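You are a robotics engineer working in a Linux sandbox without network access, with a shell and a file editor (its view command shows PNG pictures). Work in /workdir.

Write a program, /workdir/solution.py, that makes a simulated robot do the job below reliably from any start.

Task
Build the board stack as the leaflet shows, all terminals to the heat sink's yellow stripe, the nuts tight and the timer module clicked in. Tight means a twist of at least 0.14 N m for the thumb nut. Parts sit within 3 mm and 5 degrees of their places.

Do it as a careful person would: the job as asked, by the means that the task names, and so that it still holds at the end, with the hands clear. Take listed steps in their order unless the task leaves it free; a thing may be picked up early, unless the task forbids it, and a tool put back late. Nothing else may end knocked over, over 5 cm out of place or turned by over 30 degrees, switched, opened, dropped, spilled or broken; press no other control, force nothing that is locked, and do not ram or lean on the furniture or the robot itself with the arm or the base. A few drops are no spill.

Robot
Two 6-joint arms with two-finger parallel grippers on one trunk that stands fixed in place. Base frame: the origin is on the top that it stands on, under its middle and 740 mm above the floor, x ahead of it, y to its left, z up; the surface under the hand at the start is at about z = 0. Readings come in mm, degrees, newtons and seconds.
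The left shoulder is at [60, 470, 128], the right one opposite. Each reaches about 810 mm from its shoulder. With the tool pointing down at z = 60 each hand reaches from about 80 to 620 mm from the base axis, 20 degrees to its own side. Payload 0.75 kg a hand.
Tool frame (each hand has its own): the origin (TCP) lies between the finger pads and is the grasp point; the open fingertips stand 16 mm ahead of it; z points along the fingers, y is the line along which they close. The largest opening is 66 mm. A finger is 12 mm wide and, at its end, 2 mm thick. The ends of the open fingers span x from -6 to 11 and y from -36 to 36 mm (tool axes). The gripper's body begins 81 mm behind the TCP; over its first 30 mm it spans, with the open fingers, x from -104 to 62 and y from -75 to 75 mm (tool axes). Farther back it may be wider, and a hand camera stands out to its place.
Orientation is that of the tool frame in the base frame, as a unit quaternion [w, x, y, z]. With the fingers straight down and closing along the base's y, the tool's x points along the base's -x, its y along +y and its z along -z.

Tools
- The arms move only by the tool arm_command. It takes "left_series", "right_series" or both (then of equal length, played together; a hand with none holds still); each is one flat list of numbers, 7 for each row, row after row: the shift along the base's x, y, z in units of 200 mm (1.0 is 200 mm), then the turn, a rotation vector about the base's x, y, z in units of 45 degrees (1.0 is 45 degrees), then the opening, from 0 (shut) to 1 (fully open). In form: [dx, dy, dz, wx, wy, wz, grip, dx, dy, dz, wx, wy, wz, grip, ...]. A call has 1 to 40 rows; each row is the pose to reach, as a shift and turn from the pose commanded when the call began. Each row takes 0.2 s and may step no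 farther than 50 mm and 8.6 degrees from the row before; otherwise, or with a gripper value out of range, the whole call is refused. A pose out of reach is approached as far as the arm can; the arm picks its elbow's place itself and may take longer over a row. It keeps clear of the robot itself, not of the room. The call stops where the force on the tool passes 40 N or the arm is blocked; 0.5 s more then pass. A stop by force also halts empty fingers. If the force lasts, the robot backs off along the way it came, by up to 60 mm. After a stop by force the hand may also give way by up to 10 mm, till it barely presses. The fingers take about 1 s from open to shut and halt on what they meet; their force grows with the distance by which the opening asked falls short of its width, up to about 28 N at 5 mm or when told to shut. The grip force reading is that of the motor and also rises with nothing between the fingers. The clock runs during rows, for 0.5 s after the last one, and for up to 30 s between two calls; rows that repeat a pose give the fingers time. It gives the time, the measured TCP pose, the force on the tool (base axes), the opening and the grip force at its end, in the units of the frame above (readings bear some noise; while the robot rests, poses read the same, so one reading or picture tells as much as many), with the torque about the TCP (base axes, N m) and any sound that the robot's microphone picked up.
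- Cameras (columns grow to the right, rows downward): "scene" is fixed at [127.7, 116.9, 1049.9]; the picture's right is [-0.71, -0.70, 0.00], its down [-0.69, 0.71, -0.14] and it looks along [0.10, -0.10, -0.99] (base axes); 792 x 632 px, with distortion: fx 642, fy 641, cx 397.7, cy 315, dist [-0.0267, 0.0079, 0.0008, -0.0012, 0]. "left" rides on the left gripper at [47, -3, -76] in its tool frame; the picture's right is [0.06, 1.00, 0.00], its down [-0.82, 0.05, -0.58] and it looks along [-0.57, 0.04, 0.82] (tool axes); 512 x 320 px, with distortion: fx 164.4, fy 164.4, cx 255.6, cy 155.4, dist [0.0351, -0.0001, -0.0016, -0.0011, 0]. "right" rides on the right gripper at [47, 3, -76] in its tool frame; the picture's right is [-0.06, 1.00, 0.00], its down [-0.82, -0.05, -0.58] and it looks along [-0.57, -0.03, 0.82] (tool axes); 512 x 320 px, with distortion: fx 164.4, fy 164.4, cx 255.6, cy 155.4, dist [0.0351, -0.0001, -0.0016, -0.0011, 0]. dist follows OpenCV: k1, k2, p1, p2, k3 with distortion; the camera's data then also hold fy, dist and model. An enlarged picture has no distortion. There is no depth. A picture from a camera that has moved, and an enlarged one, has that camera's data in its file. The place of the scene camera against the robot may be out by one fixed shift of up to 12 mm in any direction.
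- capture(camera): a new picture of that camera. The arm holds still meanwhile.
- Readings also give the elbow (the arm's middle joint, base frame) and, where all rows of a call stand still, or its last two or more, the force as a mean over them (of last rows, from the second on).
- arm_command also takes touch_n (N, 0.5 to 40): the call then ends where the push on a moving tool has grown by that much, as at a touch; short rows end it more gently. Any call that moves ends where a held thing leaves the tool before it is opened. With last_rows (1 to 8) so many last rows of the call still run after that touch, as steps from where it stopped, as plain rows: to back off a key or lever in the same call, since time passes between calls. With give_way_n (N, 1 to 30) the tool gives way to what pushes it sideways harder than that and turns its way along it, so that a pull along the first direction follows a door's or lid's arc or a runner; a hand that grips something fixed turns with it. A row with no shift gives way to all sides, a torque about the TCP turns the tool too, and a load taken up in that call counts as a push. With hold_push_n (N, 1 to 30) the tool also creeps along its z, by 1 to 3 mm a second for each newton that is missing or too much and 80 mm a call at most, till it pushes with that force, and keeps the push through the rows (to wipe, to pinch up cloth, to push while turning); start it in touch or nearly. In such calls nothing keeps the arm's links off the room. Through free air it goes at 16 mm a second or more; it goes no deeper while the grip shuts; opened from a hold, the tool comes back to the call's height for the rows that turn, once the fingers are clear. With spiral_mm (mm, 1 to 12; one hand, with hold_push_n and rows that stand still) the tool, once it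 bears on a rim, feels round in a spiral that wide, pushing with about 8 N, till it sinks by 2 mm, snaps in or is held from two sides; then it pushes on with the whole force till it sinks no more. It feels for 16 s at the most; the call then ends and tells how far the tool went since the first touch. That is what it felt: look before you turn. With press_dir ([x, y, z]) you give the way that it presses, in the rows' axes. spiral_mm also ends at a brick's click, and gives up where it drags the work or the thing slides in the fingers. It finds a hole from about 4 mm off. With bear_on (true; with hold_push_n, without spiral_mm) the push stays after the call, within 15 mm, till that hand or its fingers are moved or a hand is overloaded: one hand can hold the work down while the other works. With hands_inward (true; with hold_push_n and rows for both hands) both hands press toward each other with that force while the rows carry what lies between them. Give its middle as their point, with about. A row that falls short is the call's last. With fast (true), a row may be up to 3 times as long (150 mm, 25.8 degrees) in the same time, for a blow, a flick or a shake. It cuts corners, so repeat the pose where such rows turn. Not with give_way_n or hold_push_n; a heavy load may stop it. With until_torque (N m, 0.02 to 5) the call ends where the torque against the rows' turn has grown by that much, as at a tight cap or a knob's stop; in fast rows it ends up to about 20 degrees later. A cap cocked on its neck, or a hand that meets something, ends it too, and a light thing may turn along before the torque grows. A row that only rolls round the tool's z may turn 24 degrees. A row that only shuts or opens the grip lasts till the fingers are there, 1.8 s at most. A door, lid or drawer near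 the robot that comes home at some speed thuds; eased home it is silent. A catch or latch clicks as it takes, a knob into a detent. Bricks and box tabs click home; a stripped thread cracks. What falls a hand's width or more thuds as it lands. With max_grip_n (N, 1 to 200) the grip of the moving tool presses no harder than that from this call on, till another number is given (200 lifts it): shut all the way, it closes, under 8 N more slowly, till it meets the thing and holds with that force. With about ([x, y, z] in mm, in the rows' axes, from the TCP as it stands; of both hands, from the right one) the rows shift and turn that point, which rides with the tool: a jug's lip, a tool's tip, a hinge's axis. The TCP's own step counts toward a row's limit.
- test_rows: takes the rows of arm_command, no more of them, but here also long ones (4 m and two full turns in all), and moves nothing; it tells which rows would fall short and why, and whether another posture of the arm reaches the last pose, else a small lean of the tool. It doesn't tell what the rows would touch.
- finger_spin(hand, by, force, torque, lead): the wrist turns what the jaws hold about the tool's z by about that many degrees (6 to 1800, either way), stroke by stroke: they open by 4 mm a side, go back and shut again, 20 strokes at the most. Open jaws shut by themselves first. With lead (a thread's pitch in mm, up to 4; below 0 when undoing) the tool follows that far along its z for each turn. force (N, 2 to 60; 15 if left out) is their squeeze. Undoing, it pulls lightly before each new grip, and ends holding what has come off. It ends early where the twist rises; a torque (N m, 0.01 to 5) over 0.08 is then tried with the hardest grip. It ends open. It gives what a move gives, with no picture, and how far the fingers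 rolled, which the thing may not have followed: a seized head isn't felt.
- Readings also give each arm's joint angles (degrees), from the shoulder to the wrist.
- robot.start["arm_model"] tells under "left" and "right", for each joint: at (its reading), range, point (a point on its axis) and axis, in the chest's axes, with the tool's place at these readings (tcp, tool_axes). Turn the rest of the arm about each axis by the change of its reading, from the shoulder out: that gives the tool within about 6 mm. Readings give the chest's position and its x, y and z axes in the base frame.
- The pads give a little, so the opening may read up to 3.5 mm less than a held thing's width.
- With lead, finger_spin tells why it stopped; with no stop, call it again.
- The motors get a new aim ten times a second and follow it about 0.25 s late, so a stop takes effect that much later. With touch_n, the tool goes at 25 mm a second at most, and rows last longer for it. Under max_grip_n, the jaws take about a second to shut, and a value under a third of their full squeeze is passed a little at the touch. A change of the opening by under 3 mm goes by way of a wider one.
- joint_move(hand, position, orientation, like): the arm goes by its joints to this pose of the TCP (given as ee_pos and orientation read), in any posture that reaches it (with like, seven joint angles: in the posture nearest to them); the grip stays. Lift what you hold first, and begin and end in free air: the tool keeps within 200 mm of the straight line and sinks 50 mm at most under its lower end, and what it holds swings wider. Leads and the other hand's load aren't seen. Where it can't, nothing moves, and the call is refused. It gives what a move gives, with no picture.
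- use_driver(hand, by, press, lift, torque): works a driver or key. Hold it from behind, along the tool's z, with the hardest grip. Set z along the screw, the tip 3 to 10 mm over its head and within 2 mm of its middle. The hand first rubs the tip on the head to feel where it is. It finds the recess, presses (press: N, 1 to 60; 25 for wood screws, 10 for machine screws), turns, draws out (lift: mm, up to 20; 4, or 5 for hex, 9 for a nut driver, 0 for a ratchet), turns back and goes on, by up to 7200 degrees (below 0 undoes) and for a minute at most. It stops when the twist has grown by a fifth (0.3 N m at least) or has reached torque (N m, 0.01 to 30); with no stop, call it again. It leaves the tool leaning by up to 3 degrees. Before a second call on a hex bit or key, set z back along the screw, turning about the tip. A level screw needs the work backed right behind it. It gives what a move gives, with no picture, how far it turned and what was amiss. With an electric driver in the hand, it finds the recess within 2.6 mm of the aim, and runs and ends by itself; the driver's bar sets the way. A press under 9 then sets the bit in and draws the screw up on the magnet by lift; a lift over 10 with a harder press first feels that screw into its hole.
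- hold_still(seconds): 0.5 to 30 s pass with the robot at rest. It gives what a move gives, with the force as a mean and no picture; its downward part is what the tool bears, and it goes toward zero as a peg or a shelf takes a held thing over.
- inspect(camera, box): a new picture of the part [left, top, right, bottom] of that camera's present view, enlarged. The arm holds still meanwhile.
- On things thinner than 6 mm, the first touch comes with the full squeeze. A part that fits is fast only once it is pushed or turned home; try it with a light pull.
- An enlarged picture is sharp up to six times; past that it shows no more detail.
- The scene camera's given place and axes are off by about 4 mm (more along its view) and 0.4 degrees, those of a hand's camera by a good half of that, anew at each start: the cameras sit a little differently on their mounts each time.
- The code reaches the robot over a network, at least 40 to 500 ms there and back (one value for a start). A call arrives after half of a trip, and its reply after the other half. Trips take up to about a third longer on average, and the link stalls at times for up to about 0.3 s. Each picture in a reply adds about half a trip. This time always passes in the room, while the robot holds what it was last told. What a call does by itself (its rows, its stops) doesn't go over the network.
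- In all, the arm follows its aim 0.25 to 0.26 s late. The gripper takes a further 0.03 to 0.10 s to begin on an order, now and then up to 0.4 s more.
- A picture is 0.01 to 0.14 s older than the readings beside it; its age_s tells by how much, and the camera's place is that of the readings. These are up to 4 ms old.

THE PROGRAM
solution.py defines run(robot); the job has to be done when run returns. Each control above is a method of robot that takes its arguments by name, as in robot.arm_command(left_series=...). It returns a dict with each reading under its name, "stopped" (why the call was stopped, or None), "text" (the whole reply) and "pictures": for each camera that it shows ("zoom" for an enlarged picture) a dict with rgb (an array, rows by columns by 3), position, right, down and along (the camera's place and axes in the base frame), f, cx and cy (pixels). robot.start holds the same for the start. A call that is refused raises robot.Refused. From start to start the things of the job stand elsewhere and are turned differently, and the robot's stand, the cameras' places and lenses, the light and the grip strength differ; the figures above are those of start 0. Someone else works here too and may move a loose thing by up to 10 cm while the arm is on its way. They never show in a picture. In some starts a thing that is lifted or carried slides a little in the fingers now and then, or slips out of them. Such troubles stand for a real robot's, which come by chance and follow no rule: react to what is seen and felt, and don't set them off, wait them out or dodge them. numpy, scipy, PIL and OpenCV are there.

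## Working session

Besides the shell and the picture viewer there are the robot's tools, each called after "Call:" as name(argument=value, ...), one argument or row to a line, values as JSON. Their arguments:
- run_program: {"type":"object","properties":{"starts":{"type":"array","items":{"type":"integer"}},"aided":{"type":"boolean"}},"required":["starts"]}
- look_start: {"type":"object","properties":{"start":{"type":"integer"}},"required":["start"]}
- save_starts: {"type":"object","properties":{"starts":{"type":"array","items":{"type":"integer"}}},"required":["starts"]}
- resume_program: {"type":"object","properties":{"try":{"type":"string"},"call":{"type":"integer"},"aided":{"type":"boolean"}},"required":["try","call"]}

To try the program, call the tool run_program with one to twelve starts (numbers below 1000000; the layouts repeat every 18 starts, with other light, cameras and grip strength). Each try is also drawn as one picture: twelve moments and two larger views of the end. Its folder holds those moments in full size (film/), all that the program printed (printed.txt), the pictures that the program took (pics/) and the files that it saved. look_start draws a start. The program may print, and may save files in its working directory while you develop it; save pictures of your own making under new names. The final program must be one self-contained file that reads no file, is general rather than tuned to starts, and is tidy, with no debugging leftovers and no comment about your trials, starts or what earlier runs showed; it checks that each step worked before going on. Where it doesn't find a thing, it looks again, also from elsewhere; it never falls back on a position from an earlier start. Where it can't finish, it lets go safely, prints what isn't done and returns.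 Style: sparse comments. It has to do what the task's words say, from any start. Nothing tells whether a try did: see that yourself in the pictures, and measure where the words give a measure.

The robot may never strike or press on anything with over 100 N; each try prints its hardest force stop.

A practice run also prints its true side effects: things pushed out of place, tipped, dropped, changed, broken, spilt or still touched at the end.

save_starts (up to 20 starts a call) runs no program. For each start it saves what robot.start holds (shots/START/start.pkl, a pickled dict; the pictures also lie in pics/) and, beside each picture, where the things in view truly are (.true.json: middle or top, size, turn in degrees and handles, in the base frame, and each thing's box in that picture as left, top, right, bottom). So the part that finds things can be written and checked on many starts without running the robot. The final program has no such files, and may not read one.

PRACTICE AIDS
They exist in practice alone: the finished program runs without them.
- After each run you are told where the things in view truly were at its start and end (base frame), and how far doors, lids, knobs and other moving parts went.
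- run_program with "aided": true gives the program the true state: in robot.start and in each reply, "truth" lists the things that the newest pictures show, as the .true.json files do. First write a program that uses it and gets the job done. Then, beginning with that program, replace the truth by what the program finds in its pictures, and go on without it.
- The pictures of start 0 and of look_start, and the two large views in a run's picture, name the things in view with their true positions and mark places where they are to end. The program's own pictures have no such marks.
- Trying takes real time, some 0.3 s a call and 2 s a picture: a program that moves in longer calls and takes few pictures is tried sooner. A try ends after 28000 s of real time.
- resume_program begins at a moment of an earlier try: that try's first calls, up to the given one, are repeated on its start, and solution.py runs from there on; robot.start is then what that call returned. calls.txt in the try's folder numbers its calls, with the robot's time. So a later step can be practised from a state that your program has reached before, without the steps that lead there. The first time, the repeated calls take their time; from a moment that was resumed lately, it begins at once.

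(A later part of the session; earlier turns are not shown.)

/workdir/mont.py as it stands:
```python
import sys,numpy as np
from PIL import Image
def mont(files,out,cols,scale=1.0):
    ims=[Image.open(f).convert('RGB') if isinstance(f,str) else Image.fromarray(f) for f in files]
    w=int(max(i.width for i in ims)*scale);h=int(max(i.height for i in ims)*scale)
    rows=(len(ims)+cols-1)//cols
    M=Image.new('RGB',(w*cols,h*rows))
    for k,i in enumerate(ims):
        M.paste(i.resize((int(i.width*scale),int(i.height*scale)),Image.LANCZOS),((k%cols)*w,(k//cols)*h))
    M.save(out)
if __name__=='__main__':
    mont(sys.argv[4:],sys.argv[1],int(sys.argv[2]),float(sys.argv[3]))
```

```bash
cd /workdir; cat src/40_kin.py src/45_arm.py src/50_world.py
```

```text
# ---------------------------------------------------------------- arms

class Chain:
    """An arm's kinematics. Its angles: azimuth, shoulder, elbow, forearm roll, wrist, tool roll."""

    def __init__(self, start, hand):
        model, moving = start["arm_model"][hand], [0, 1, 3, 4, 5, 6]
        chest = pose(start["chest position"], np.array(start["chest axes"]).T)
        point = apply(chest, model["point"])[moving]
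        axis = np.array(model["axis"])[moving] @ chest[:3, :3].T
        tool = chest @ pose(model["tcp"], Rotation.from_matrix(np.array(model["tool_axes"]).T).as_matrix())
        self.shoulder = point[1]
        self.length = norm([point[2] - point[1], point[4] - point[2], tool[:3, 3] - point[4]], axis=1)
        q = self.angles(tool)
        side = np.cross(EZ, point[4] - point[1])
        sign = np.sign((axis * [EZ, side, side, point[4] - point[2], side, tool[:3, 2]]).sum(1))
        room = np.radians(np.array(model["range"]) - np.array(model["at"])[:, None])[moving]
        self.limits = np.sort(q[:, None] + sign[:, None] * room)

    def angles(self, T):
        a, b, c = self.length
        w = T[:3, 3] - c * T[:3, 2] - self.shoulder
        elbow = np.arccos(np.clip((w @ w - a * a - b * b) / (2 * a * b), -1, 1))
        azimuth = np.arctan2(w[1], w[0])
        lift = np.arctan2(norm(w[:2]), w[2]) - np.arctan2(b * np.sin(elbow), a + b * np.cos(elbow))
        W = (rot(EZ * azimuth) @ rot(EY * (lift + elbow))).T @ T[:3, :3]
        return np.array([azimuth, lift, elbow, np.arctan2(W[1, 2], W[0, 2]),
                         np.arccos(np.clip(W[2, 2], -1, 1)), np.arctan2(W[2, 1], -W[2, 0])])

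    def links(self, q):
        """The elbow, the wrist and the tool's pose."""
        base = rot(EZ * q[0])
        elbow = self.shoulder + (base @ rot(EY * q[1]))[:, 2] * self.length[0]
        R = base @ rot(EY * (q[1] + q[2]))
        wrist = elbow + R[:, 2] * self.length[1]
        R = R @ rot(EZ * q[3]) @ rot(EY * q[4]) @ rot(EZ * q[5])
        return elbow, wrist, pose(wrist + R[:, 2] * self.length[2], R)

    def tool(self, q):
        return self.links(q)[2]


class Calibration:
    """Where the tool truly is at given joint readings: an offset at each joint, one at the
    arm's stand and one at the tool, learnt from sightings of the heat sink."""

    SPREAD = np.r_[np.radians([1, 0.5, 0.5, 3, 3, 2]), 14, 14, 3, np.radians([0.5] * 3), 1, 1, 2, np.radians([0.5] * 3)]
    NOISE = np.r_[[0.3] * 3, np.radians([0.1] * 3)]

    def __init__(self, chain):
        self.chain, self.x, self.sightings = chain, np.zeros(18), []
        self.stand, self.tip = self.ends(self.x)

    def ends(self, x):
        return nudged(pose(self.chain.shoulder), x[6:12]) @ pose(-self.chain.shoulder), nudged(pose(), x[12:])

    def tool(self, q, x=None):
        stand, tip = (self.stand, self.tip) if x is None else self.ends(x)
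        return stand @ self.chain.tool(q + (self.x if x is None else x)[:6]) @ tip

    def angles(self, T):
        return self.chain.angles(inv(self.stand) @ T @ inv(self.tip)) - self.x[:6]

    def learn(self, q, fit, sink):
        believed = self.tool(q)
        lever = np.eye(6)
        lever[:3, 3:] = np.cross(np.eye(3), believed[:3, 3] - fit.T[:3, 3]).T
        weight = np.linalg.inv(lever @ np.linalg.solve(fit.info, lever.T) + np.diag(self.NOISE ** 2))
        slope = np.array([offset(self.tool(q, self.x + d), believed) for d in np.diag(self.SPREAD) / 100]).T * 100
        self.sightings.append((q, sink @ inv(fit.T) @ believed, slope, weight))
        for step in range(3):
            A, b = np.eye(18), -self.x / self.SPREAD
            for at, T, J, W in self.sightings:
                miss = offset(T, self.tool(at))
                W = W / (1 + miss @ W @ miss / 40 * (step > 0))
                A, b = A + J.T @ W @ J, b + J.T @ W @ miss
            self.x = self.x + np.linalg.solve(A, b) * self.SPREAD
            self.stand, self.tip = self.ends(self.x)


class Arm:
    """One arm with its camera. Poses are true ones; the joints' sag and friction are allowed for."""

    FRICTION = np.radians([0.22, 1.2, 0.6, 0.25, 0.35, 0.3])
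    SAG = np.radians([0, -0.5, 0.5, 0, 0, 0])
    SHAKE = np.outer(np.linspace(2.0, 0.6, 8) * (-1) ** np.arange(1, 9), FRICTION * [1, 1, -1, 1, 1, 1])

    def __init__(self, robot, hand):
        self.robot, self.hand = robot, hand
        self.chain = Chain(robot.start, hand)
        self.model = Calibration(self.chain)
        self.note(robot.start)
        self.sent = self.chain.tool(self.q)
        self.stated_mount = self.mount = inv(self.sent) @ camera_pose(robot.start["pictures"][hand])
        self.lens = straightened(robot.start["pictures"][hand])
        self.opening, self.held, self.table = FULL_OPENING, None, None
        self.slack = 0.75 * self.FRICTION

    @property
    def T(self):
        return self.model.tool(self.q)

    def note(self, reply):
        w, x, y, z = reply[self.hand + "_orientation"]
        self.q = self.chain.angles(pose(reply[self.hand + "_ee_pos"], Rotation.from_quat([x, y, z, w]).as_matrix()))
        self.gap, self.reply = reply[self.hand + "_finger_gap"], reply

    def strain(self, T):
        """How awkward the pose is for the arm; infinite out of reach."""
        q = self.model.angles(T)
        room = np.degrees(np.minimum(q - self.chain.limits[:, 0], self.chain.limits[:, 1] - q))
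        _, _, elbow, twist, wrist, _ = np.degrees(q)
        if room.min() < 4 or room[5] < 12 or elbow < 22 or wrist < 15 or abs(twist) > 100:
            return np.inf
        return (max(58 - elbow, 0) / 12) ** 2 + (max(40 - wrist, 0) / 12) ** 2 + (twist / 70) ** 2

    def within_reach(self, T):
        """T, drawn towards the shoulder where the arm would be stretched."""
        inward = unit((self.chain.shoulder - T[:3, 3]) * (1, 1, 0))
        for _ in range(60):
            if self.model.angles(T)[2] < np.radians(32):
                T = shifted(T, 4 * inward)
        return T

    def play(self, qs, opening=None, **options):
        """Sends the joint angles as rows; tells why the call stopped, if it did."""
        openings = np.broadcast_to(self.opening if opening is None else opening, len(qs))
        rows, last = [], np.zeros(6)
        for q, gap in zip(qs, openings):
            x = offset(self.chain.tool(q - self.SAG), self.sent)
            if norm(x[3:] - last[3:]) > np.pi:
                x[3:] -= 2 * np.pi * unit(x[3:])
            parts = max(norm(x[:3] - last[:3]) / 49, norm(x[3:] - last[3:]) / 0.148) / (3 if options.get("fast") else 1)
            rows += [np.r_[row, gap] for row in np.linspace(last, x, int(parts) + 2)[1:]]
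            last = x
        return self.send(rows, **options)

    def send(self, rows, **options):
        series = np.array(rows) / [*[200] * 3, *[np.pi / 4] * 3, FULL_OPENING]
        self.note(self.robot.arm_command(**{self.hand + "_series": series.ravel().tolist()}, **options))
        self.opening = rows[-1][6]
        self.sent = nudged(self.sent, rows[-1][:6])
        if self.reply["stopped"] or "hold_push_n" in options:
            self.anchor(self.chain.angles(self.sent) + self.SAG, 1)
        return self.reply["stopped"]

    def anchor(self, expected, trust):
        """Corrects the pose believed to be commanded, as the joints rest off the expected angles."""
        self.sent = self.chain.tool(self.chain.angles(self.sent) + trust * (self.q - expected))

    def leading(self, qs):
        """The angles moved ahead, each joint's way, by the play that friction gives it."""
        steps = np.diff([self.q, *qs], axis=0)
        lead, out = np.zeros(6), []
        for q, step in zip(qs, steps):
            lead = np.clip(lead + step / np.radians(0.06), -1, 1)
            out.append(q + lead * self.slack)
        return out

    def line(self, goal, step):
        x = offset(goal, self.T)
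        n = int(max(norm(x[:3]), 200 * norm(x[3:])) / step) + 1
        return [self.model.angles(nudged(self.T, x * k)) for k in np.linspace(0, 1, min(n, 30) + 1)[1:]]

    def glide(self, goal, step=15, opening=None, **options):
        """Goes straight to goal, by step mm a row."""
        qs = self.leading(self.line(goal, step))
        return self.play([*qs, qs[-1]], opening, **options)

    def descend(self, goal):
        """Glides down through free air from a settled pose, and learns the joints' play from where it ends."""
        q = self.model.angles(goal)
        way = np.sign(q - self.q) * (np.abs(q - self.q) > np.radians(0.4))
        self.glide(goal, 8)
        self.slack = np.clip(self.slack - 0.2 * way * (self.q - q), 0.3 * self.FRICTION, 1.3 * self.FRICTION)

    def settle(self, goal, within, tries=3):
        """Shakes the friction out of the joints till the tool rests at goal; tells how far off it is."""
        q = self.model.angles(goal)
        for _ in range(tries):
            if self.play([*self.line(goal, 30)[:-1], *(q + self.SHAKE), q]):
                raise Trouble("the arm was stopped: " + self.reply["stopped"])
            self.anchor(q, 0.8)
            miss = norm(offset(self.T, goal)[:3] * (1, 1, 0.4))
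            if miss < within:
                break
        return miss

    def grip(self, opening):
        self.send([np.r_[np.zeros(6), opening]])

    def blockers(self):
        hidden = [(fingers_shape(self.gap), self.T, 0.3)]
        return hidden + ([(self.held.kind.shape, self.T @ self.held.T, 2)] if self.held else [])

    def look(self, points, blockers=()):
        """An enlarged view that takes in the points."""
        uv = View.pixels(self.lens, self.T @ self.mount, points)
        size = np.array(self.lens["rgb"].shape[1::-1])
        low, high = np.clip(uv.min(0), 0, size), np.clip(uv.max(0), 0, size)
        span = size * np.clip(((high - low) / size).max(), 1 / 6, 1)
        corner = np.clip((low + high - span) / 2, 0, size - span)
        reply = self.robot.inspect(camera=self.hand, box=[int(v) for v in (*corner, *(corner + span))])
        picture = reply["pictures"]["zoom"]
        self.q = self.chain.angles(camera_pose(picture) @ inv(self.stated_mount))
        return View(picture, self.T @ self.mount, [*self.blockers(), *blockers])

    def find_fingers(self):
        """Corrects the camera's place on the hand by where it sees the fingertips."""
        shape = fingertips_shape(self.gap)
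        view = self.look(apply(self.T, around(FINGERTIP, (12, self.gap / 2 + 16, 8))))
        view.blockers = []
        starts = [view.slide(shape, shifted(self.T, d * view.T[:3, 2]), 7) for d in (0, -4, 4, -8, 8, -12, 12)]
        fit = max((Fit([view], shape, self.T, (8, 8, 8, 0.02, 0.02, 0.02), 2, T) for T in starts), key=lambda f: f.share)
        if fit.share > 0.65:
            self.mount = inv(fit.T) @ view.T
        return fit.share > 0.65


# ---------------------------------------------------------------- the workplace

class World:
    """What is known of the table: the fixed things, the stack so far and the loose parts."""

    def __init__(self, sink, shoulders):
        self.sink, self.stack, self.leaflet = sink, Shape(), None
        self.stands = Shape()
        self.stands.cylinder(0, 0, 0, 75, 57)
        self.stands.cylinder(-10, 0, 75, 600, 45)
        for x, y, _ in shoulders:
            self.stands.cylinder(x, y, 0, 22, 100)
            self.stands.cylinder(x, y, 22, 200, 66)
        self.parts, self.mistakes = [], []
        self.bare = np.zeros(len(TABLE), bool)

    def fixed(self):
        """Shapes with their poses and the distance to keep from them."""
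        return [(SINK, self.sink, 2), (self.stack, self.sink, 2), (LEAFLET, self.leaflet, 14), (self.stands, pose(), 10)]

    def possible(self, view, X):
        """Whether something seen at these points can be a loose part."""
        hidden = [shape.hides(apply(inv(T), X), apply(inv(T), view.T[:3, 3]), 0) for shape, T, _ in self.fixed()]
        return ~np.any(hidden, 0) & ((X[:, :2] > TABLE[0, :2]) & (X[:, :2] < TABLE[-1, :2])).all(1)

    def take_in(self, colours):
        """Brings the loose parts up to date with a view; gives those that it shows."""
        view, shown = colours.view, []
        bare = colours.share(colours.bare, TABLE)
        self.bare = np.where(np.isnan(bare), self.bare, bare == 1)
        for new in colours.parts(lambda X: self.possible(view, X)):
            same = [p for p in self.parts if p.kind is new.kind and p not in shown]
            apart = [norm(view.at_height(view.project(new.p), p.p[2]) - p.p) for p in same]
            if same and min(apart) < (45 if new.kind.is_board else 18):
                old = same[np.argmin(apart)]
                if not old.fitted or min(apart) > (16 if new.kind.is_board else 6):
                    old.T, old.fitted = new.T, False
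                new = old
            elif not any(p.kind.radius > new.kind.radius + 3 and p.hides(new.p, view) for p in self.parts):
                self.parts.append(new)
            else:
                continue
            shown.append(new)
        return shown

    def doubt(self, part):
        wrong = sum(kind is part.kind and norm((p - part.p)[:2]) < 15 for kind, p in self.mistakes)
        return 8 * part.failures + (0 if part.fitted else 1 + 20 * wrong)

    def gaps(self, balls, but=None):
        """How far the balls are from each thing nearby, with the distance wanted."""
        near = [p for p in self.parts if p is not but
                and (norm(balls[:, :3] - p.p, axis=1) - balls[:, 3]).min() < p.kind.radius + 20]
        things = self.fixed() + [(p.kind.shape, p.T, 5) for p in near]
        gaps = [((shape.depth(apply(inv(T), balls[:, :3])) - balls[:, 3]).min(), wanted) for shape, T, wanted in things]
        bulky = balls[:, 3] > 12
        return np.array(gaps + [((balls[bulky, 2] - balls[bulky, 3]).min(), 22)])

    def crowding(self, T, gap, but=None):
        """A cost for the gripper being near other things."""
        balls = gripper_balls(round(gap))
        have, wanted = self.gaps(np.c_[apply(T, balls[:, :3]), balls[:, 3]], but).T
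        return (6 * np.clip(1 - have / wanted, 0, 1) ** 2 + 6 * np.maximum(-have, 0)).sum()

    def route(self, arm, goal, opening):
        """Joint angles along an arc to goal that keeps clear of everything known."""
        balls = gripper_balls(round(max(arm.gap, opening)))
        if arm.held:
            balls = np.vstack([balls, np.c_[apply(arm.held.T, arm.held.kind.hull), np.zeros(len(arm.held.kind.hull))]])

        def room(T):
            X = apply(T, balls[:, :3])
            return min(self.gaps(np.c_[X, balls[:, 3]])[:, 0].min(), X[:, 2].min() - 30)

        start, q = arm.T, arm.model.angles(goal)
        distance = norm(goal[:3, 3] - start[:3, 3])
        length = max(distance, 230 * np.abs(q - arm.q).max())
        s = np.linspace(0, 1, int(length / 22) + 4)
        turns = [arm.model.tool(arm.q + k * (q - arm.q))[:3, :3] for k in s]
        needed = np.minimum(22, np.minimum(room(start) + 0.3 * distance * s, room(goal) + 0.3 * distance * (1 - s)) - 2)
        line = start[:3, 3] + np.outer(s, goal[:3, 3] - start[:3, 3])
        inward = unit((arm.chain.shoulder - line) * (1, 1, 0))
        best = -np.inf, None
        for rise, pull in sorted(itertools.product((0, 30, 60, 100, 150), (0, 40, 100, 180, -70)), key=norm):
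            X = line + (rise * EZ + pull * inward) * np.sqrt(4 * s * (1 - s))[:, None]
            path = [pose(p, R) for p, R in zip(X, turns)]
            qs = np.array([arm.model.angles(T) for T in path])
            if np.abs(np.diff(qs, axis=0)).max() > 0.8 or qs[1:, 2].min() < 0.3 or qs[:, 2].max() > arm.chain.limits[2, 1]:
                continue
            spare = min(room(T) - least for T, least in zip(path, needed))
            if spare > best[0]:
                best = spare, qs
            if spare >= 0:
                break
        if best[0] < -14:
            raise Trouble("there is no free way for the arm")
        return best[1]

    def free_spots(self, reach):
        """Places on the table with nothing within reach mm."""
        columns = len(np.unique(TABLE[:, 0]))
        bare = cv2.medianBlur(self.bare.reshape(-1, columns).astype(np.uint8), 3)
        clear = cv2.distanceTransform(np.pad(bare, 1), cv2.DIST_L2, 3)[1:-1, 1:-1] * CELL > reach
        X = TABLE.reshape(-1, columns, 3)[::4, ::4][clear[::4, ::4]]
        for shape, T in [f[:2] for f in self.fixed()] + [(p.kind.shape, p.T) for p in self.parts]:
            X = X[shape.depth(apply(inv(T), X)) > reach]
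        return X[X[:, 0] > 20]


def grasp(kind, T, spin, lean):
    """The tool's pose on a part at T: spun about the part's axis, leaning about the line of closing."""
    R = T[:3, :3] @ turn(EZ, spin) @ turn(EY, lean) @ DOWN
    pads = np.array([0 if kind is NUT and lean == 0 else 2.5, 0, FINGERTIP[2] - 5])
    point = kind.grip * (1, 1, np.cos(np.radians(lean))) if kind is SPACER else kind.grip
    tool = pose(apply(T, point) - R @ pads, R)
    floor = apply(T, kind.hull)[:, 2].min() + 2
    return shifted(tool, EZ * max(floor - apply(tool, around(FINGERTIP, (5, 0, 0)))[:, 2].min(), 0))


def equivalent_poses(kind, T):
    """The poses that a part at T cannot be told from; a round part lying down gets a level y axis."""
    if kind.is_round and abs(T[2, 2]) < 0.8:
        y = unit(np.cross(EZ, T[:3, 2]))
        T = pose(T[:3, 3], np.c_[np.cross(y, T[:3, 2]), y, T[:3, 2]])
    return [T, T @ pose(R=turn(EY, 180))] if kind is SPACER else [T]


class Move:
    """A way to carry a part: the arm and its tool's pose at either end."""

    def __init__(self, cost=np.inf, arm=None, pick=None, put=None, width=0):
        self.cost, self.arm, self.pick, self.put, self.width = cost, arm, pick, put, width
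        self.stopover = False


class Planner:
    def __init__(self, world, arms):
        self.world, self.arms = world, arms

    def holds(self, arm, kind, T, lean, rise, but=None):
        """For each spin with which the arm can hold a part at T and lift it by rise: cost, spin, tool pose."""
        found = []
        for spin in kind.spins:
            tool = grasp(kind, T, spin, lean)
            if tool[2, 2] < -0.4 and abs(tool[2, 1]) < (0.2 if kind.is_round else 0.5):
                high = shifted(tool, rise * EZ)
                found.append((max(arm.strain(tool), arm.strain(high)), spin, tool, high))
        gap = min(kind.widths[1] + kind.room, FULL_OPENING)
        return [(cost + self.world.crowding(tool, gap, but) + self.world.crowding(high, gap, but) / 2, spin, tool)
                for cost, spin, tool, high in found if cost < np.inf]

    def direct(self, part, T, goal, clutter=lambda tool, gap: 0):
        """The best way to bring the part from T to goal in one grasp."""
        kind, best = part.kind, Move()
        on_stack = goal[2, 3] > SINK_TOP
        rise = max(STUD_TOP + kind.foot - goal[2, 3], 6) + 8 if on_stack else 20
        tilts = [angle(P[:3, 2], EZ) for P in (T, goal)]
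        middle = 45 * round(sum(min(t, 180 - t) if kind is SPACER else t for t in tilts) / 90)
        leans = [middle + d for d in ((0, 10, -10, 20, -20) if middle else (0, 10, 20, 30))]
        if kind is NUT and on_stack:
            leans = [0]
        for lean, sign, arm in itertools.product(leans, (1, -1), self.arms):
            base = ((lean - middle) / 16) ** 2
            if base + 1 >= best.cost or (lean, sign) == (0, -1):
                continue
            picks = [hold for P in equivalent_poses(kind, T) for hold in self.holds(arm, kind, P, sign * lean, 30, part)]
            puts = self.holds(arm, kind, goal, sign * lean, rise, part) if picks else []
            rolls = [arm.model.angles(tool)[5] for _, _, tool in puts]
            for first, spin, pick in picks:
                width, roll = kind.width(turn(EZ, spin)[:, 1]), arm.model.angles(pick)[5]
                first += base + clutter(pick, width + kind.room) + 0.4 * abs(roll - arm.q[5])
                for (second, end_spin, put), end_roll in zip(puts, rolls):
                    cost = first + second + 0.3 * abs(end_roll - roll)
                    if cost < best.cost and (kind.is_round or spin == end_spin):
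                        best = Move(cost, arm, pick, put, width)
        return best

    def stopovers(self, part, goal):
        """Poses on free spots of the table that bring the part nearer to its goal, or more upright."""
        kind, spots = part.kind, self.world.free_spots(part.kind.radius + 24)
        shoulders = [min((arm.chain.shoulder for arm in self.arms), key=lambda s: norm(s - p)) for p in (part.p, goal[:3, 3])]
        giver, taker = (norm((spots - s)[:, :2], axis=1) for s in shoulders)
        cost = (np.maximum(giver - 480, 0) / 70) ** 2 + (np.maximum(np.abs(taker - 410) - 50, 0) / 40) ** 2
        for shape, T, _ in self.world.fixed():
            cost += (np.maximum(110 - shape.depth(apply(inv(T), spots + 20 * EZ)), 0) / 50) ** 2
        if part.T[2, 2] < -0.7 and kind is not SPACER:
            R, yaws = turn(EY, 90), range(0, 360, 30)
        else:
            R, yaws = np.eye(3), [0] if kind.is_round else range(0, 360, 45)
        for _ in range(3):
            if np.isfinite(cost).any():
                spot = spots[cost.argmin()]
                cost[norm(spots - spot, axis=1) < 70] = np.inf
                yield from (pose(spot - EZ * (kind.hull @ R[2]).min(), turn(EZ, yaw) @ R) for yaw in yaws)

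    def best(self, part, goal, clutter):
        best = self.direct(part, part.T, goal, clutter)
        for stop in self.stopovers(part, goal) if best.cost > 16 else ():
            move = self.direct(part, part.T, stop, clutter)
            if move.cost + 10 < best.cost:
                onward = goal if stop[2, 2] > 0.7 else pose((*stop[:2, 3], part.kind.foot))
                move.cost += 10 + self.direct(part, stop, onward).cost
                move.stopover = True
                best = min(best, move, key=lambda m: m.cost)
        if not best.arm:
            raise Trouble(f"the {part.kind.name} is out of reach")
        return best
```

```bash
cd /workdir; cat src/60_job.py
```

```text
# ---------------------------------------------------------------- the job

class Job:
    LOOKOUTS = ((330, 50, 330, 0, 10), (270, 95, 320, 0, 5), (300, 15, 330, 0, 15), (440, 62, 260, 0, 20),
                (400, 35, 260, 0, 20), (370, 80, 230, 0, 15))

    def __init__(self, robot):
        self.robot = robot
        self.arms = [Arm(robot, hand) for hand in HANDS]
        self.world = self.planner = self.busy = None
        self.searches = itertools.cycle(itertools.product(self.LOOKOUTS, self.arms))

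    # ------------------------------------------------------------ getting about

    def move(self, arm, goal, opening=None):
        opening = arm.opening if opening is None else opening
        qs = self.world.route(arm, goal, opening)
        steps = [offset(arm.chain.tool(a), arm.chain.tool(b)) for a, b in zip(qs[1:], qs)]
        s = np.cumsum([0] + [max(norm(x[:3]), 260 * norm(x[3:]), 0.01) for x in steps])
        at = s[-1] * (1 - np.cos(np.linspace(0, np.pi, int(s[-1] / (45 if arm.held else 60)) + 4)[1:])) / 2
        rows = arm.leading(np.array([np.interp(at, s, q) for q in qs.T]).T)
        if arm.play(rows, opening, fast=True):
            raise Trouble("the arm was stopped: " + arm.reply["stopped"])
        arm.anchor(qs[-1], 0.3)

    def park(self, arm):
        self.move(arm, self.lookout(arm, 250, 12, 210))

    def travel(self, arm, goal, opening=None):
        """Moves the arm to goal, with the other one out of its way."""
        if self.busy not in (None, arm):
            self.park(self.busy)
        self.busy = arm
        self.move(arm, goal, opening)

    @staticmethod
    def raised(arm, by):
        return arm.within_reach(shifted(arm.T, by * EZ))

    @staticmethod
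    def lookout(arm, radius, inward, z, roll=0, lean=0):
        """A tool pose at radius from the shoulder, swung from straight ahead towards the middle."""
        R = turn(EZ, -SIDE[arm.hand] * inward)
        return pose(arm.chain.shoulder * (1, 1, 0) + R @ (radius, 0, z), R @ turn(EY, -lean) @ turn(EZ, roll) @ DOWN)

    # ------------------------------------------------------------ looking

    def scene_colours(self, picture):
        view = View(picture, camera_pose(picture))
        return Colours(view, table_colour([view]))

    def prepare(self):
        pictures = {name: straightened(picture) for name, picture in self.robot.start["pictures"].items()}
        seen, first = [self.scene_colours(pictures["scene"])], [arm.q for arm in self.arms]
        for arm in self.arms:
            view = View(pictures[arm.hand], arm.T @ arm.mount, arm.blockers())
            arm.table = table_colour([view])
            seen.append(Colours(view, arm.table))
        fit = next(filter(None, map(find_sink, seen)), None)
        if not fit:
            raise Trouble("the heat sink was not found")
        sink = pose((*fit.T[:2, 3], 0), turn(EZ, heading(fit.T[:3, 0])))
        self.world = World(sink, [arm.chain.shoulder for arm in self.arms])
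        self.world.leaflet = pose(sink[:3, 3] + 120 * EX, turn(EY, LEAFLET_LEAN))
        self.planner = Planner(self.world, self.arms)
        self.busy = self.arms[1]
        for arm in self.arms:
            if not arm.find_fingers():
                self.park(arm)
                arm.find_fingers()
            self.calibrate(arm)
        self.park(self.busy)
        self.busy = None
        seen = [self.scene_view()] + [Colours(View(pictures[arm.hand], T @ arm.mount, [(fingers_shape(FULL_OPENING), T, 1)]), arm.table)
                                      for arm, T in ((a, a.model.tool(q)) for a, q in zip(self.arms, first))]
        self.world.leaflet = find_leaflet(seen, sink)
        self.world.take_in(seen[0])

    def scene_view(self):
        """The scene camera's view, lined up with the heat sink."""
        colours, world = self.scene_colours(straightened(self.robot.capture(camera="scene")["pictures"]["scene"])), self.world
        view = colours.view
        fit = Fit([view], SINK, world.sink, (8, 8, 8, 0.3, 0.3, 0.3), 4, view.slide(SINK, world.sink, 16))
        if fit.share > 0.5:
            view.T = shifted(view.T, world.sink[:3, 3] - fit.T[:3, 3])
        return colours

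    def look_round(self, arm, p, reach):
        """Looks at the table within reach of p; gives the view's colours and the parts that it shows."""
        fixed = [(shape, T, 0.5) for shape, T, _ in self.world.fixed()[:2]]
        ring = [p + turn(EZ, a) @ (reach, 0, 0) for a in range(0, 360, 30)]
        colours = Colours(arm.look(ring, fixed), arm.table)
        return colours, self.world.take_in(colours)

    def search(self):
        """Looks over the table from the next lookout."""
        place, arm = next(self.searches)
        self.travel(arm, self.lookout(arm, *place), FULL_OPENING)
        eye = (arm.T @ arm.mount)[:3, 3]
        for across in (-0.6, 0.6, 0):
            ray = arm.T[:3, :3] @ (-0.2, across, 1)
            self.look_round(arm, eye - ray * eye[2] / ray[2], 0.42 * eye[2])

    def examine(self, arm, part, reach):
        """Fits the part's pose; where it has gone, gives the part of its kind that turned up nearby."""
        world, kind = self.world, part.kind
        colours, shown = self.look_round(arm, part.p, kind.radius + reach)
        fit = refit(colours.view, kind, part.T, 3, 2 if kind.is_board else 0.4) if part.fitted else None
        if not fit or fit.share < 0.75:
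            fit = max(filter(None, (fit, fit_part(colours, kind, part.T))), key=lambda f: f.share, default=None)
        if fit and fit.share > (0.55 if part in shown else 0.7):
            part.T, part.fitted = fit.T, True
            world.parts = [p for p in world.parts if p is part or p.fitted
                           or kind.shape.depth(apply(inv(part.T), [p.p]))[0] > 5]
            return colours
        world.parts.remove(part)
        world.mistakes.append((kind, part.p))
        if part not in shown:
            self.move(arm, self.raised(arm, part.p[2] + 150 - arm.T[2, 3]), FULL_OPENING)
            self.look_round(arm, part.p, 130)
        raise Mistake(f"the {kind.name} was not where it was expected")

    def sight_sink(self, arm, doubt):
        """Looks at the heat sink, which may seem doubt mm off, and learns from it where the hand is."""
        world = self.world
        arm.note(self.robot.hold_still(seconds=0.5))
        view = arm.look(apply(world.sink, np.vstack([around((0, 0, 0), (100 + doubt, 55 + doubt, 0)),
                                                     around((0, 0, STUD_TOP), (66 + doubt, 25 + doubt, 0))])),
                        [(world.stack, world.sink, 1.5)])
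        spread = [doubt] * 3 + [doubt / 6] * 3
        fit = Fit([view], SINK, world.sink, spread, 1 + doubt / 6, view.slide(SINK, world.sink, doubt))
        fit = Fit([view], SINK, world.sink, np.multiply(spread, 5), 1 + doubt / 20, fit.T)
        if fit.share < 0.65 and doubt > 10:
            fit = find_sink(Colours(view, arm.table)) or fit
        if fit.share > 0.55 and fit.count > 60:
            arm.model.learn(arm.q, fit, world.sink)
            return True
        return False

    def calibrate(self, arm):
        side, centre, sightings = SIDE[arm.hand], self.world.sink[:3, 3], 0
        for eye, roll in (((-40, 90, 300), 0), ((-50, 30, 250), -100), ((-20, 60, 270), 70), ((-60, 270, 330), 0)):
            eye = centre + np.multiply(eye, (1, side, 1))
            R = turn(EZ, side * roll + heading(centre - arm.chain.shoulder) * (roll != 0)) @ DOWN
            R = rot(0.7 * rotvec(swing(R @ unit((-0.15, 0, 1)), unit(centre - eye)))) @ R
            self.travel(arm, arm.within_reach(pose(eye - R @ arm.mount[:3, 3], R)))
            sightings += self.sight_sink(arm, (30, 20, 12, 12)[sightings])
        if sightings < 2:
            raise Trouble("the heat sink was not made out from the hand")

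    # ------------------------------------------------------------ picking up

    def choose(self, kind, goal):
        """The loose part of this kind that is handiest for the goal."""
        def cost(part):
            far = [[max(norm((p - arm.chain.shoulder)[:2]) - 470, 0) / 45 for p in (part.p, goal[:3, 3])]
                   for arm in self.arms]
            return self.world.doubt(part) + min(np.square(far).sum(1).min(), 14) + 6 * (part.T[2, 2] < 0.8)

        for _ in range(2 * len(self.LOOKOUTS)):
            if any(p.kind is kind and self.world.doubt(p) - 8 * p.failures < 20 for p in self.world.parts):
                break
            self.search()
        parts = [p for p in self.world.parts if p.kind is kind]
        if not parts:
            raise Lost(f"no {kind.name} was found")
        return min(parts, key=cost)

    def plan(self, part, goal, colours=None):
        def clutter(tool, gap):
            if not colours:
                return 0
            tips = [(FINGERTIP[0] + x, side * (gap / 2 + y), FINGERTIP[2]) for x in (-6, 0, 6) for y in (-2, 3) for side in (-1, 1)]
            X = apply(tool, tips)
            return np.nansum(colours.share(colours.dark, X) * np.clip((17 - X[:, 2]) / 8, 0, 1)) / 3

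        return self.planner.best(part, goal, clutter)

    def pick_up(self, part, goal):
        """Takes the part with a hold that suits its goal, or else a stop on the way there."""
        kind, move = part.kind, self.plan(part, goal)
        for _ in range(3):
            arm = move.arm
            self.travel(arm, arm.within_reach(shifted(move.pick, (75 if kind.is_board else 55) * unit(EZ - move.pick[:3, 2]))), FULL_OPENING)
            colours = self.examine(arm, part, 38)
            move = self.plan(part, goal, colours)
            if move.arm is arm:
                break
        if move.cost > 90:
            raise Trouble(f"the {kind.name} cannot be reached")
        opening, T = min(move.width + kind.room, FULL_OPENING), part.T
        way = T[:3, 2] if kind.is_board else EZ
        arm = move.arm
        self.travel(arm, shifted(move.pick, 27 * way), opening)
        arm.settle(shifted(move.pick, 25 * way), 6)
        self.examine(arm, part, 12)
        if norm(part.p - T[:3, 3]) > 8 or abs(part.T[:3, 2] @ T[:3, 2]) < 0.97:
            raise Mistake(f"the {kind.name} has moved")
        pick = shifted(move.pick, part.p - T[:3, 3]) if kind.is_round else part.T @ inv(T) @ move.pick
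        arm.descend(shifted(pick, way))
        within = 1.0 if kind is NUT else 1.6
        if norm(offset(arm.T, pick)[:3] * (1, 1, 0.7)) > within and arm.settle(pick, within) > 2.5:
            raise Trouble(f"the fingers did not get round the {kind.name}")
        arm.grip(0)
        if not -4.5 < arm.gap - move.width < (12 if kind.is_board else 2.5):
            raise Trouble(f"the fingers missed the {kind.name}")
        self.world.parts.remove(part)
        part.T = inv(arm.T) @ part.T
        part.T[1, 3] -= apply(part.T, kind.grip)[1]
        arm.held = part
        arm.glide(self.raised(arm, 45))
        return move

    def check_hold(self, arm, doubt=3):
        """Measures how the part sits in the fingers."""
        part, kind = arm.held, arm.held.kind
        if arm.gap < min(kind.widths) - 5:
            arm.held = None
            raise Trouble(f"the {kind.name} slipped out of the fingers")
        view = arm.look(apply(arm.T @ part.T, kind.hull * (1 + 5 / kind.radius)))
        view.blockers = [view.blockers[0], (SINK, self.world.sink, 0.5)]
        pivot = pose(apply(part.T, kind.grip))
        fit = max((refit(view, kind, arm.T @ pivot @ pose(R=turn(EY, a)) @ inv(pivot) @ part.T, doubt) for a in (0, -4, 4)),
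                  key=lambda f: f.count * f.share)
        if fit.share < 0.55:
            raise Trouble(f"the {kind.name} does not sit right in the fingers")
        part.T = inv(arm.T) @ fit.T

    def let_go(self, arm, room=12, lift=30):
        arm.grip(min(arm.gap + room, FULL_OPENING))
        arm.held = None
        arm.glide(shifted(arm.T, lift * EZ), 20)

    def set_down(self, arm, tool):
        """Stands the held part on the table, to take it anew."""
        part = arm.held
        self.travel(arm, arm.within_reach(shifted(tool, 30 * EZ)))
        self.check_hold(arm)
        R = tool[:3, :3] @ part.T[:3, :3]
        if part.kind.is_round and abs(R[2, 2]) < 0.7:
            R = swing(R[:, 2], unit(R[:, 2] * (1, 1, 0))) @ R
        else:
            up = R[:, np.abs(R[2]).argmax()]
            R = swing(up * np.sign(up[2]), EZ) @ R
        rest = pose((*(tool @ part.T)[:2, 3], -(part.kind.hull @ R[2]).min()), R)
        arm.settle(shifted(rest, 10 * EZ) @ inv(part.T), 3)
        arm.glide(shifted(rest, -EZ) @ inv(part.T), 4)
        part.T = arm.T @ part.T
        self.let_go(arm, 14, 35)
        self.world.parts.append(part)

    # ------------------------------------------------------------ building

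    def thread_on(self, arm, tool, goal):
        """Brings the held part over its studs and feeds it on; gives the tool's pose with the part at goal."""
        part, kind = arm.held, arm.held.kind
        entry = STUD_TOP + kind.foot - goal[2, 3]
        self.travel(arm, arm.within_reach(shifted(tool, (entry + 30) * EZ)))
        self.check_hold(arm)
        if kind.is_round:
            R = tool[:3, :3] @ part.T[:3, :3]
            goal = pose(goal[:3, 3], swing(R[:, 2] * np.sign(R[2, 2]), EZ) @ R)
        tool = goal @ inv(part.T)
        for _ in range(4):
            arm.settle(shifted(tool, (entry + 7) * EZ), 0.9)
            arm.glide(shifted(tool, (entry - (3 if kind is NUT else 8)) * EZ), 4)
            if kind is NUT or (arm.T @ part.T)[2, 3] < goal[2, 3] + entry - 4:
                return tool
        raise Trouble(f"the {kind.name} would not go on")

    def stack_up(self, arm, tool, goal):
        kind = arm.held.kind
        tool = self.thread_on(arm, tool, goal)
        arm.glide(shifted(tool, EZ), 10)
        if kind is SPACER:
            self.check_hold(arm)
            if norm(offset(arm.T @ arm.held.T, goal)[:3] * (1, 1, 0.2)) > 3.5:
                raise Trouble("the spacer is not on its stud")
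        self.let_go(arm, 12, STUD_TOP + 36 - arm.T[2, 3])
        if kind.is_board:
            self.confirm(arm, kind, goal)

    def confirm(self, arm, kind, goal):
        world = self.world
        view = arm.look(apply(goal, kind.hull * (1 + 10 / kind.radius)), [(SINK, world.sink, 0), (world.stack, world.sink, -0.5)])
        fit = refit(view, kind, goal, 2)
        if fit.share < 0.5 or norm(fit.T[:3, 3] - goal[:3, 3]) > 3:
            raise Trouble(f"the {kind.name} is not in its place")

    def install(self, kind, at):
        """Gets a part of this kind to its place in the stack."""
        world = self.world
        goal, troubles = world.sink @ pose(at), 0
        while True:
            part = self.choose(kind, goal)
            try:
                move = self.pick_up(part, goal)
                if move.stopover:
                    self.set_down(move.arm, move.put)
                    continue
                {NUT: self.screw_on, TIMER: self.plug_in}.get(kind, self.stack_up)(move.arm, move.put, goal)
                world.stack.include(kind.shape, at)
                self.sight_sink(move.arm, 4)
                return
            except Trouble as trouble:
                part.failures += 1
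                troubles += 0.2 if isinstance(trouble, Mistake) else 1
                self.recover(trouble)
                if troubles > 3:
                    raise

    def recover(self, trouble):
        arm = self.busy
        if arm.held:
            raise trouble
        if not isinstance(trouble, Mistake):
            arm.grip(min(arm.gap + 14, FULL_OPENING))
            arm.glide(self.raised(arm, 40))

    def screw_on(self, arm, tool, goal):
        self.thread_on(arm, tool, goal)
        raise Lost("nut")

    def plug_in(self, arm, tool, goal):
        raise Lost("timer")


def steps():
    """The leaflet's steps: each part's kind and its place on the heat sink."""
    z = STANDOFF_TOP
    for board, small in ((TAN, SPACER), (GREEN, SPACER), (BLUE, NUT)):
        z += PCB
        yield board, (0, 0, z)
        for x, y in STUDS:
            yield small, (x, y, z + small.foot)
        z += SPACER_LENGTH * (small is SPACER)
    yield TIMER, (0, SOCKET_Y, z + SOCKET_TOP + 8)
```

```bash
cd /workdir; cat dev/hooks.py dev/exp1.py dev/ed.py dev/tools.py dev/show.py
```

```text
# ================================================================ DEV ONLY
import pickle, time, os
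np.set_printoptions(precision=2, suppress=True, linewidth=220)
LOG = []
CLOCK = [0.0]
LINES = []
def say(*a):
    LINES.append(f"{CLOCK[0]:6.1f} c{len(LOG)-1} " + " ".join(f"{x:.2f}" if isinstance(x, float) else str(x) for x in a))
def deg(x): return np.r_[x[:3], np.degrees(x[3:])]
class Spy:
    def __init__(s, robot):
        s.robot, s.start, s.Refused = robot, robot.start, robot.Refused
        LOG.append(('start', {}, robot.start))
    def __getattr__(s, name):
        def call(**k):
            r = getattr(s.robot, name)(**k)
            LOG.append((name, k, r))
            if 't' in r: CLOCK[0] = r['t']
            if r.get('stopped'): say('STOPPED', name, r['stopped'])
            for l in r['text'].split('\n'):
                if l.startswith(('sound', 'heard')): say('SOUND', l)
            return r
        return call
VIEWS = []
def wrap_method(cls, name, after):
    if not hasattr(cls, name): return
    old = getattr(cls, name)
    def new(self, *a, **k):
        r = old(self, *a, **k)
        after(self, r, *a, **k)
        return r
    setattr(cls, name, new)
def _looked(arm, view, *a, **k):
    view.call = len(LOG) - 1
    VIEWS.append(dict(call=view.call, hand=arm.hand, T=view.T, tool=arm.T, gap=arm.gap, table=arm.table, held=arm.held and (arm.held.kind.name, arm.held.T.copy()), q=arm.q))
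wrap_method(Arm, 'look', _looked)
wrap_method(Calibration, 'learn', lambda m, r, q, fit, sink: say('sink', fit.share, fit.count, 'off', deg(offset(fit.T, sink)), 'res', deg(offset(m.sightings[-1][1], m.tool(q)))))
wrap_method(Arm, 'find_fingers', lambda a, r: say('fingers', a.hand, r, a.mount[:3, 3] - a.stated_mount[:3, 3]))
wrap_method(Arm, 'settle', lambda a, r, goal, *x, **k: say('  settle', deg(offset(a.T, goal)), 'elbow', int(np.degrees(a.q[2]))))
wrap_method(Arm, 'glide', lambda a, r, goal, *x, **k: say('  glide', deg(offset(a.T, goal)), 'F', a.reply[a.hand + '_ft_force'], 'gap', a.gap))
wrap_method(Job, 'move', lambda j, r, arm, goal, *x, **k: say('  move', arm.hand, goal[:3, 3].round(), deg(offset(arm.T, goal))))
def finish(job):
    state = dict(arms=[(a.model.x, a.model.sightings, a.mount, a.table) for a in job.arms], sink=job.world and job.world.sink, leaflet=job.world and job.world.leaflet)
    pickle.dump((LOG, VIEWS, state), open('log.pkl', 'wb'))
    open('say.txt', 'w').write('\n'.join(LINES) + '\n')
def tr(r):
    return ' '.join(f"{t['name'][:3]}{t['centre']}t{t.get('tilt')}" for t in r.get('truth', []))
def near_truth(p):
    for n, k, r in LOG[::-1][:3]:
        th = r.get('truth') or []
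        if th:
            t = min(th, key=lambda t: norm(np.array(t['centre']) - p))
            return f"TRUTH {t['name']} {t['centre']} yaw {t['yaw']} tilt {t.get('tilt')}"
    return ''
def P(T): return f"{T[:3, 3].round(1)} yaw {heading(T[:3, 0]):.1f} tilt {angle(T[:3, 2], EZ):.1f}"
FITS = []
_refit, _fit_part = refit, fit_part
def refit(view, kind, T, *a, **k):
    f = _refit(view, kind, T, *a, **k)
    FITS.append((getattr(view, 'call', 0), kind.name, f.T, f.share))
    say('  refit', kind.name, f.share, f.count, deg(offset(f.T, T)), near_truth(f.T[:3, 3]))
    return f
def fit_part(c, kind, T, *a, **k):
    f = _fit_part(c, kind, T, *a, **k)
    FITS.append((getattr(c.view, 'call', 0), kind.name, f.T if f else T, f.share if f else 0))
    say('  fit_part', kind.name, *((f.share, f.count, P(f.T)) if f else ('NONE', P(T))), near_truth(T[:3, 3]))
    return f
wrap_method(Job, 'plan', lambda j, m, part, *a: say('  plan', part.kind.name, part.p.round(), m.arm.hand, float(m.cost), 'stopover' * m.stopover, 'leans', int(angle(m.pick[:3, 2], -EZ)), int(angle(m.put[:3, 2], -EZ)), m.put[:3, 3].round()))
wrap_method(Arm, 'grip', lambda a, r, g, *x, **k: say('  grip', float(g), '->', a.gap, a.reply[a.hand + '_gripper_force']))
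wrap_method(Job, 'prepare', lambda j, r: say('PREPARED', P(j.world.sink), 'leaflet', P(j.world.leaflet), *[f'{p.kind.name[:3]}{p.p[:2].round()}' for p in j.world.parts]))
wrap_method(Job, 'search', lambda j, r: say('SEARCH', *[f'{p.kind.name[:3]}{p.p[:2].round()}' for p in j.world.parts]))
_recover = Job.recover
def recover(self, trouble, *a, **k):
    say('TROUBLE', trouble)
    return _recover(self, trouble, *a, **k)
Job.recover = recover
KINDS = {k.name: k for k in (TAN, GREEN, BLUE, SPACER, NUT, TIMER)}
SNAPS = {}
def snapshot(job):
    w = job.world
    return pickle.dumps(dict(arms=[(a.model.x, a.model.sightings, a.mount, a.stated_mount, a.table, a.sent, a.opening, {k: v for k, v in a.lens.items() if k != 'rgb'}, a.chain.__dict__) for a in job.arms], sink=w.sink, leaflet=w.leaflet, bare=np.packbits(w.bare),
        parts=[(p.kind.name, p.T, p.fitted) for p in w.parts], busy=job.busy and job.busy.hand))
_install = Job.install
def install(self, kind, at):
    n = list(steps()).index((kind, at))
    SNAPS[n] = (len(LOG) - 1, snapshot(self))
    say('STEP', n, kind.name, at)
    _install(self, kind, at)
    say('DONE', n, kind.name)
Job.install = install
def finish(job):
    state = dict(arms=[(a.model.x, a.model.sightings, a.mount, a.table) for a in job.arms], sink=job.world and job.world.sink, leaflet=job.world and job.world.leaflet, fits=FITS, snaps=SNAPS)
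    pickle.dump((LOG, VIEWS, state), open('log.pkl', 'wb'))
    open('say.txt', 'w').write('\n'.join(LINES) + '\n')
def run(robot):
    import traceback
    job = Job(Spy(robot))
    try:
        job.prepare()
        for kind, at in steps():
            job.install(kind, at)
    except Exception as e:
        say(traceback.format_exc()[-900:])
        print(repr(e))
    finally:
        finish(job)
import glob
def sub(name,*pairs):
    p=glob.glob(f'/workdir/src/{name}*')[0] if '/' not in name else '/workdir/'+name;s=open(p).read()
    for a,b in zip(pairs[::2],pairs[1::2]):
        if isinstance(a,tuple):
            i=s.index(a[0]);j=s.index(a[1],i) if a[1] else len(s);s=s[:i]+b+s[j:]
        else:
            assert a in s,(name,a);s=s.replace(a,b)
    open(p,'w').write(s)
import sys,glob,pickle,os
sys.path[:0]=['/workdir','/workdir/dev']
for _f in sorted(glob.glob('/workdir/src/[0-8]*.py')): exec(compile(open(_f).read(),_f,'exec'))
from mont import mont
from plot import panel,grid
np.set_printoptions(precision=2,suppress=True,linewidth=200)
def draw(view,items,up=1,text=''):
    im=cv2.resize(view.rgb,None,fx=up,fy=up,interpolation=cv2.INTER_CUBIC)
    for shape,T in items:
        _,X,uv,n,t=view.outline(shape,T)
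        if not len(X): continue
        m,s=view.find_edges(uv,n,t,2.5)
        for p,mm,ss in zip(uv,m,s):
            cv2.circle(im,tuple(int(v) for v in np.round(((p+.5)*up-.5)*16)),16,(0,255,0) if ss>0.035 and abs(mm)<1 else (255,0,0),-1,cv2.LINE_AA,4)
    cv2.putText(im,text,(3,16),0,0.55,(255,255,0),1,cv2.LINE_AA)
    return im
def bundle(views,Ts,build,par,free,iters=5,reach=(6,4,3,2.5,2.5)):
    """fit shape dims and one pose per view (or per group of views)"""
    par=dict(par);Ts=list(Ts)
    for it in range(iters):
        sh=build(par); shd=[build({**par,k:par[k]+0.01}) for k in free]
        n=len(free); A=np.eye(n)*0.01;b=np.zeros(n);back=[];res=[]
        for v,T in zip(views,Ts):
            idx,X,uv,nr,t=v.outline(sh,T); w0=reach[min(it,len(reach)-1)]
            m,s=v.find_edges(uv,nr,t,w0); P=apply(inv(v.T),X)
            g=np.c_[nr,-(nr*P[:,:2]).sum(1)/P[:,2]]*v.f/P[:,2:]@v.T[:3,:3].T
            J=np.c_[g,np.cross(X-T[:3,3],g)]; eye=apply(inv(T),v.T[:3,3])
            D=np.array([((apply(T,d.samples(eye)[idx,:3])-X)*g).sum(1)/0.01 for d in shd]).T
            w=s/(s+.08)/(1+(m/(0.45*w0))**2)**2
            H=np.linalg.inv(J.T@(w[:,None]*J)+1e-3*np.eye(6)); C=J.T@(w[:,None]*D); e=J.T@(w*m)
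            A+=D.T@(w[:,None]*D)-C.T@H@C; b+=D.T@(w*m)-C.T@H@e; back.append((H,C,e)); res.append(m[s>0.035])
        d=np.linalg.solve(A,b)
        for k,x in zip(free,d): par[k]+=x
        Ts=[nudged(T,H@(e-C@d)) for T,(H,C,e) in zip(Ts,back)]
    sd=np.sqrt(np.diag(np.linalg.inv(A)))
    print('median px',round(np.median(np.abs(np.concatenate(res))),3),', '.join(f'{k}={par[k]:.2f}({s:.2f})' for k,s in zip(free,sd)))
    return par,Ts
def load(d):
    LOG,VIEWS,state=pickle.load(open(f'/workdir/runs/{d}/log.pkl','rb'))
    V={}
    for m in VIEWS:
        v=View(LOG[m['call']][2]['pictures']['zoom'],m['T']);v.m=m;V[m['call']]=v
        v.blockers=[(fingers_shape(m['gap']),m['tool'],0.3)]
    return LOG,V,state
import sys; sys.path.insert(0,'/workdir/dev')
from tools import *
KINDS = {k.name: k for k in (TAN, GREEN, BLUE, SPACER, NUT, TIMER)}
ims=[];scale=float(sys.argv[1]);cols=int(sys.argv[2])
for a in sys.argv[3:]:
    if '_' in a: LOG,V,st=load(a);continue
    k=int(a.rstrip('r'));F=[f for f in st['fits'] if f[0]==k];F=[max(F,key=lambda f:f[3])] if F and a[-1]!='r' else []
    if k in V: ims.append(draw(V[k],[(KINDS[f[1]].shape,f[2]) for f in F],1,f'{k} '+' '.join(f'{f[3]:.2f}' for f in F)))
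    else: ims.append(list(LOG[k][2]['pictures'].values())[0]['rgb'])
mont(ims,'/workdir/tmp/a.png',cols,scale)
```

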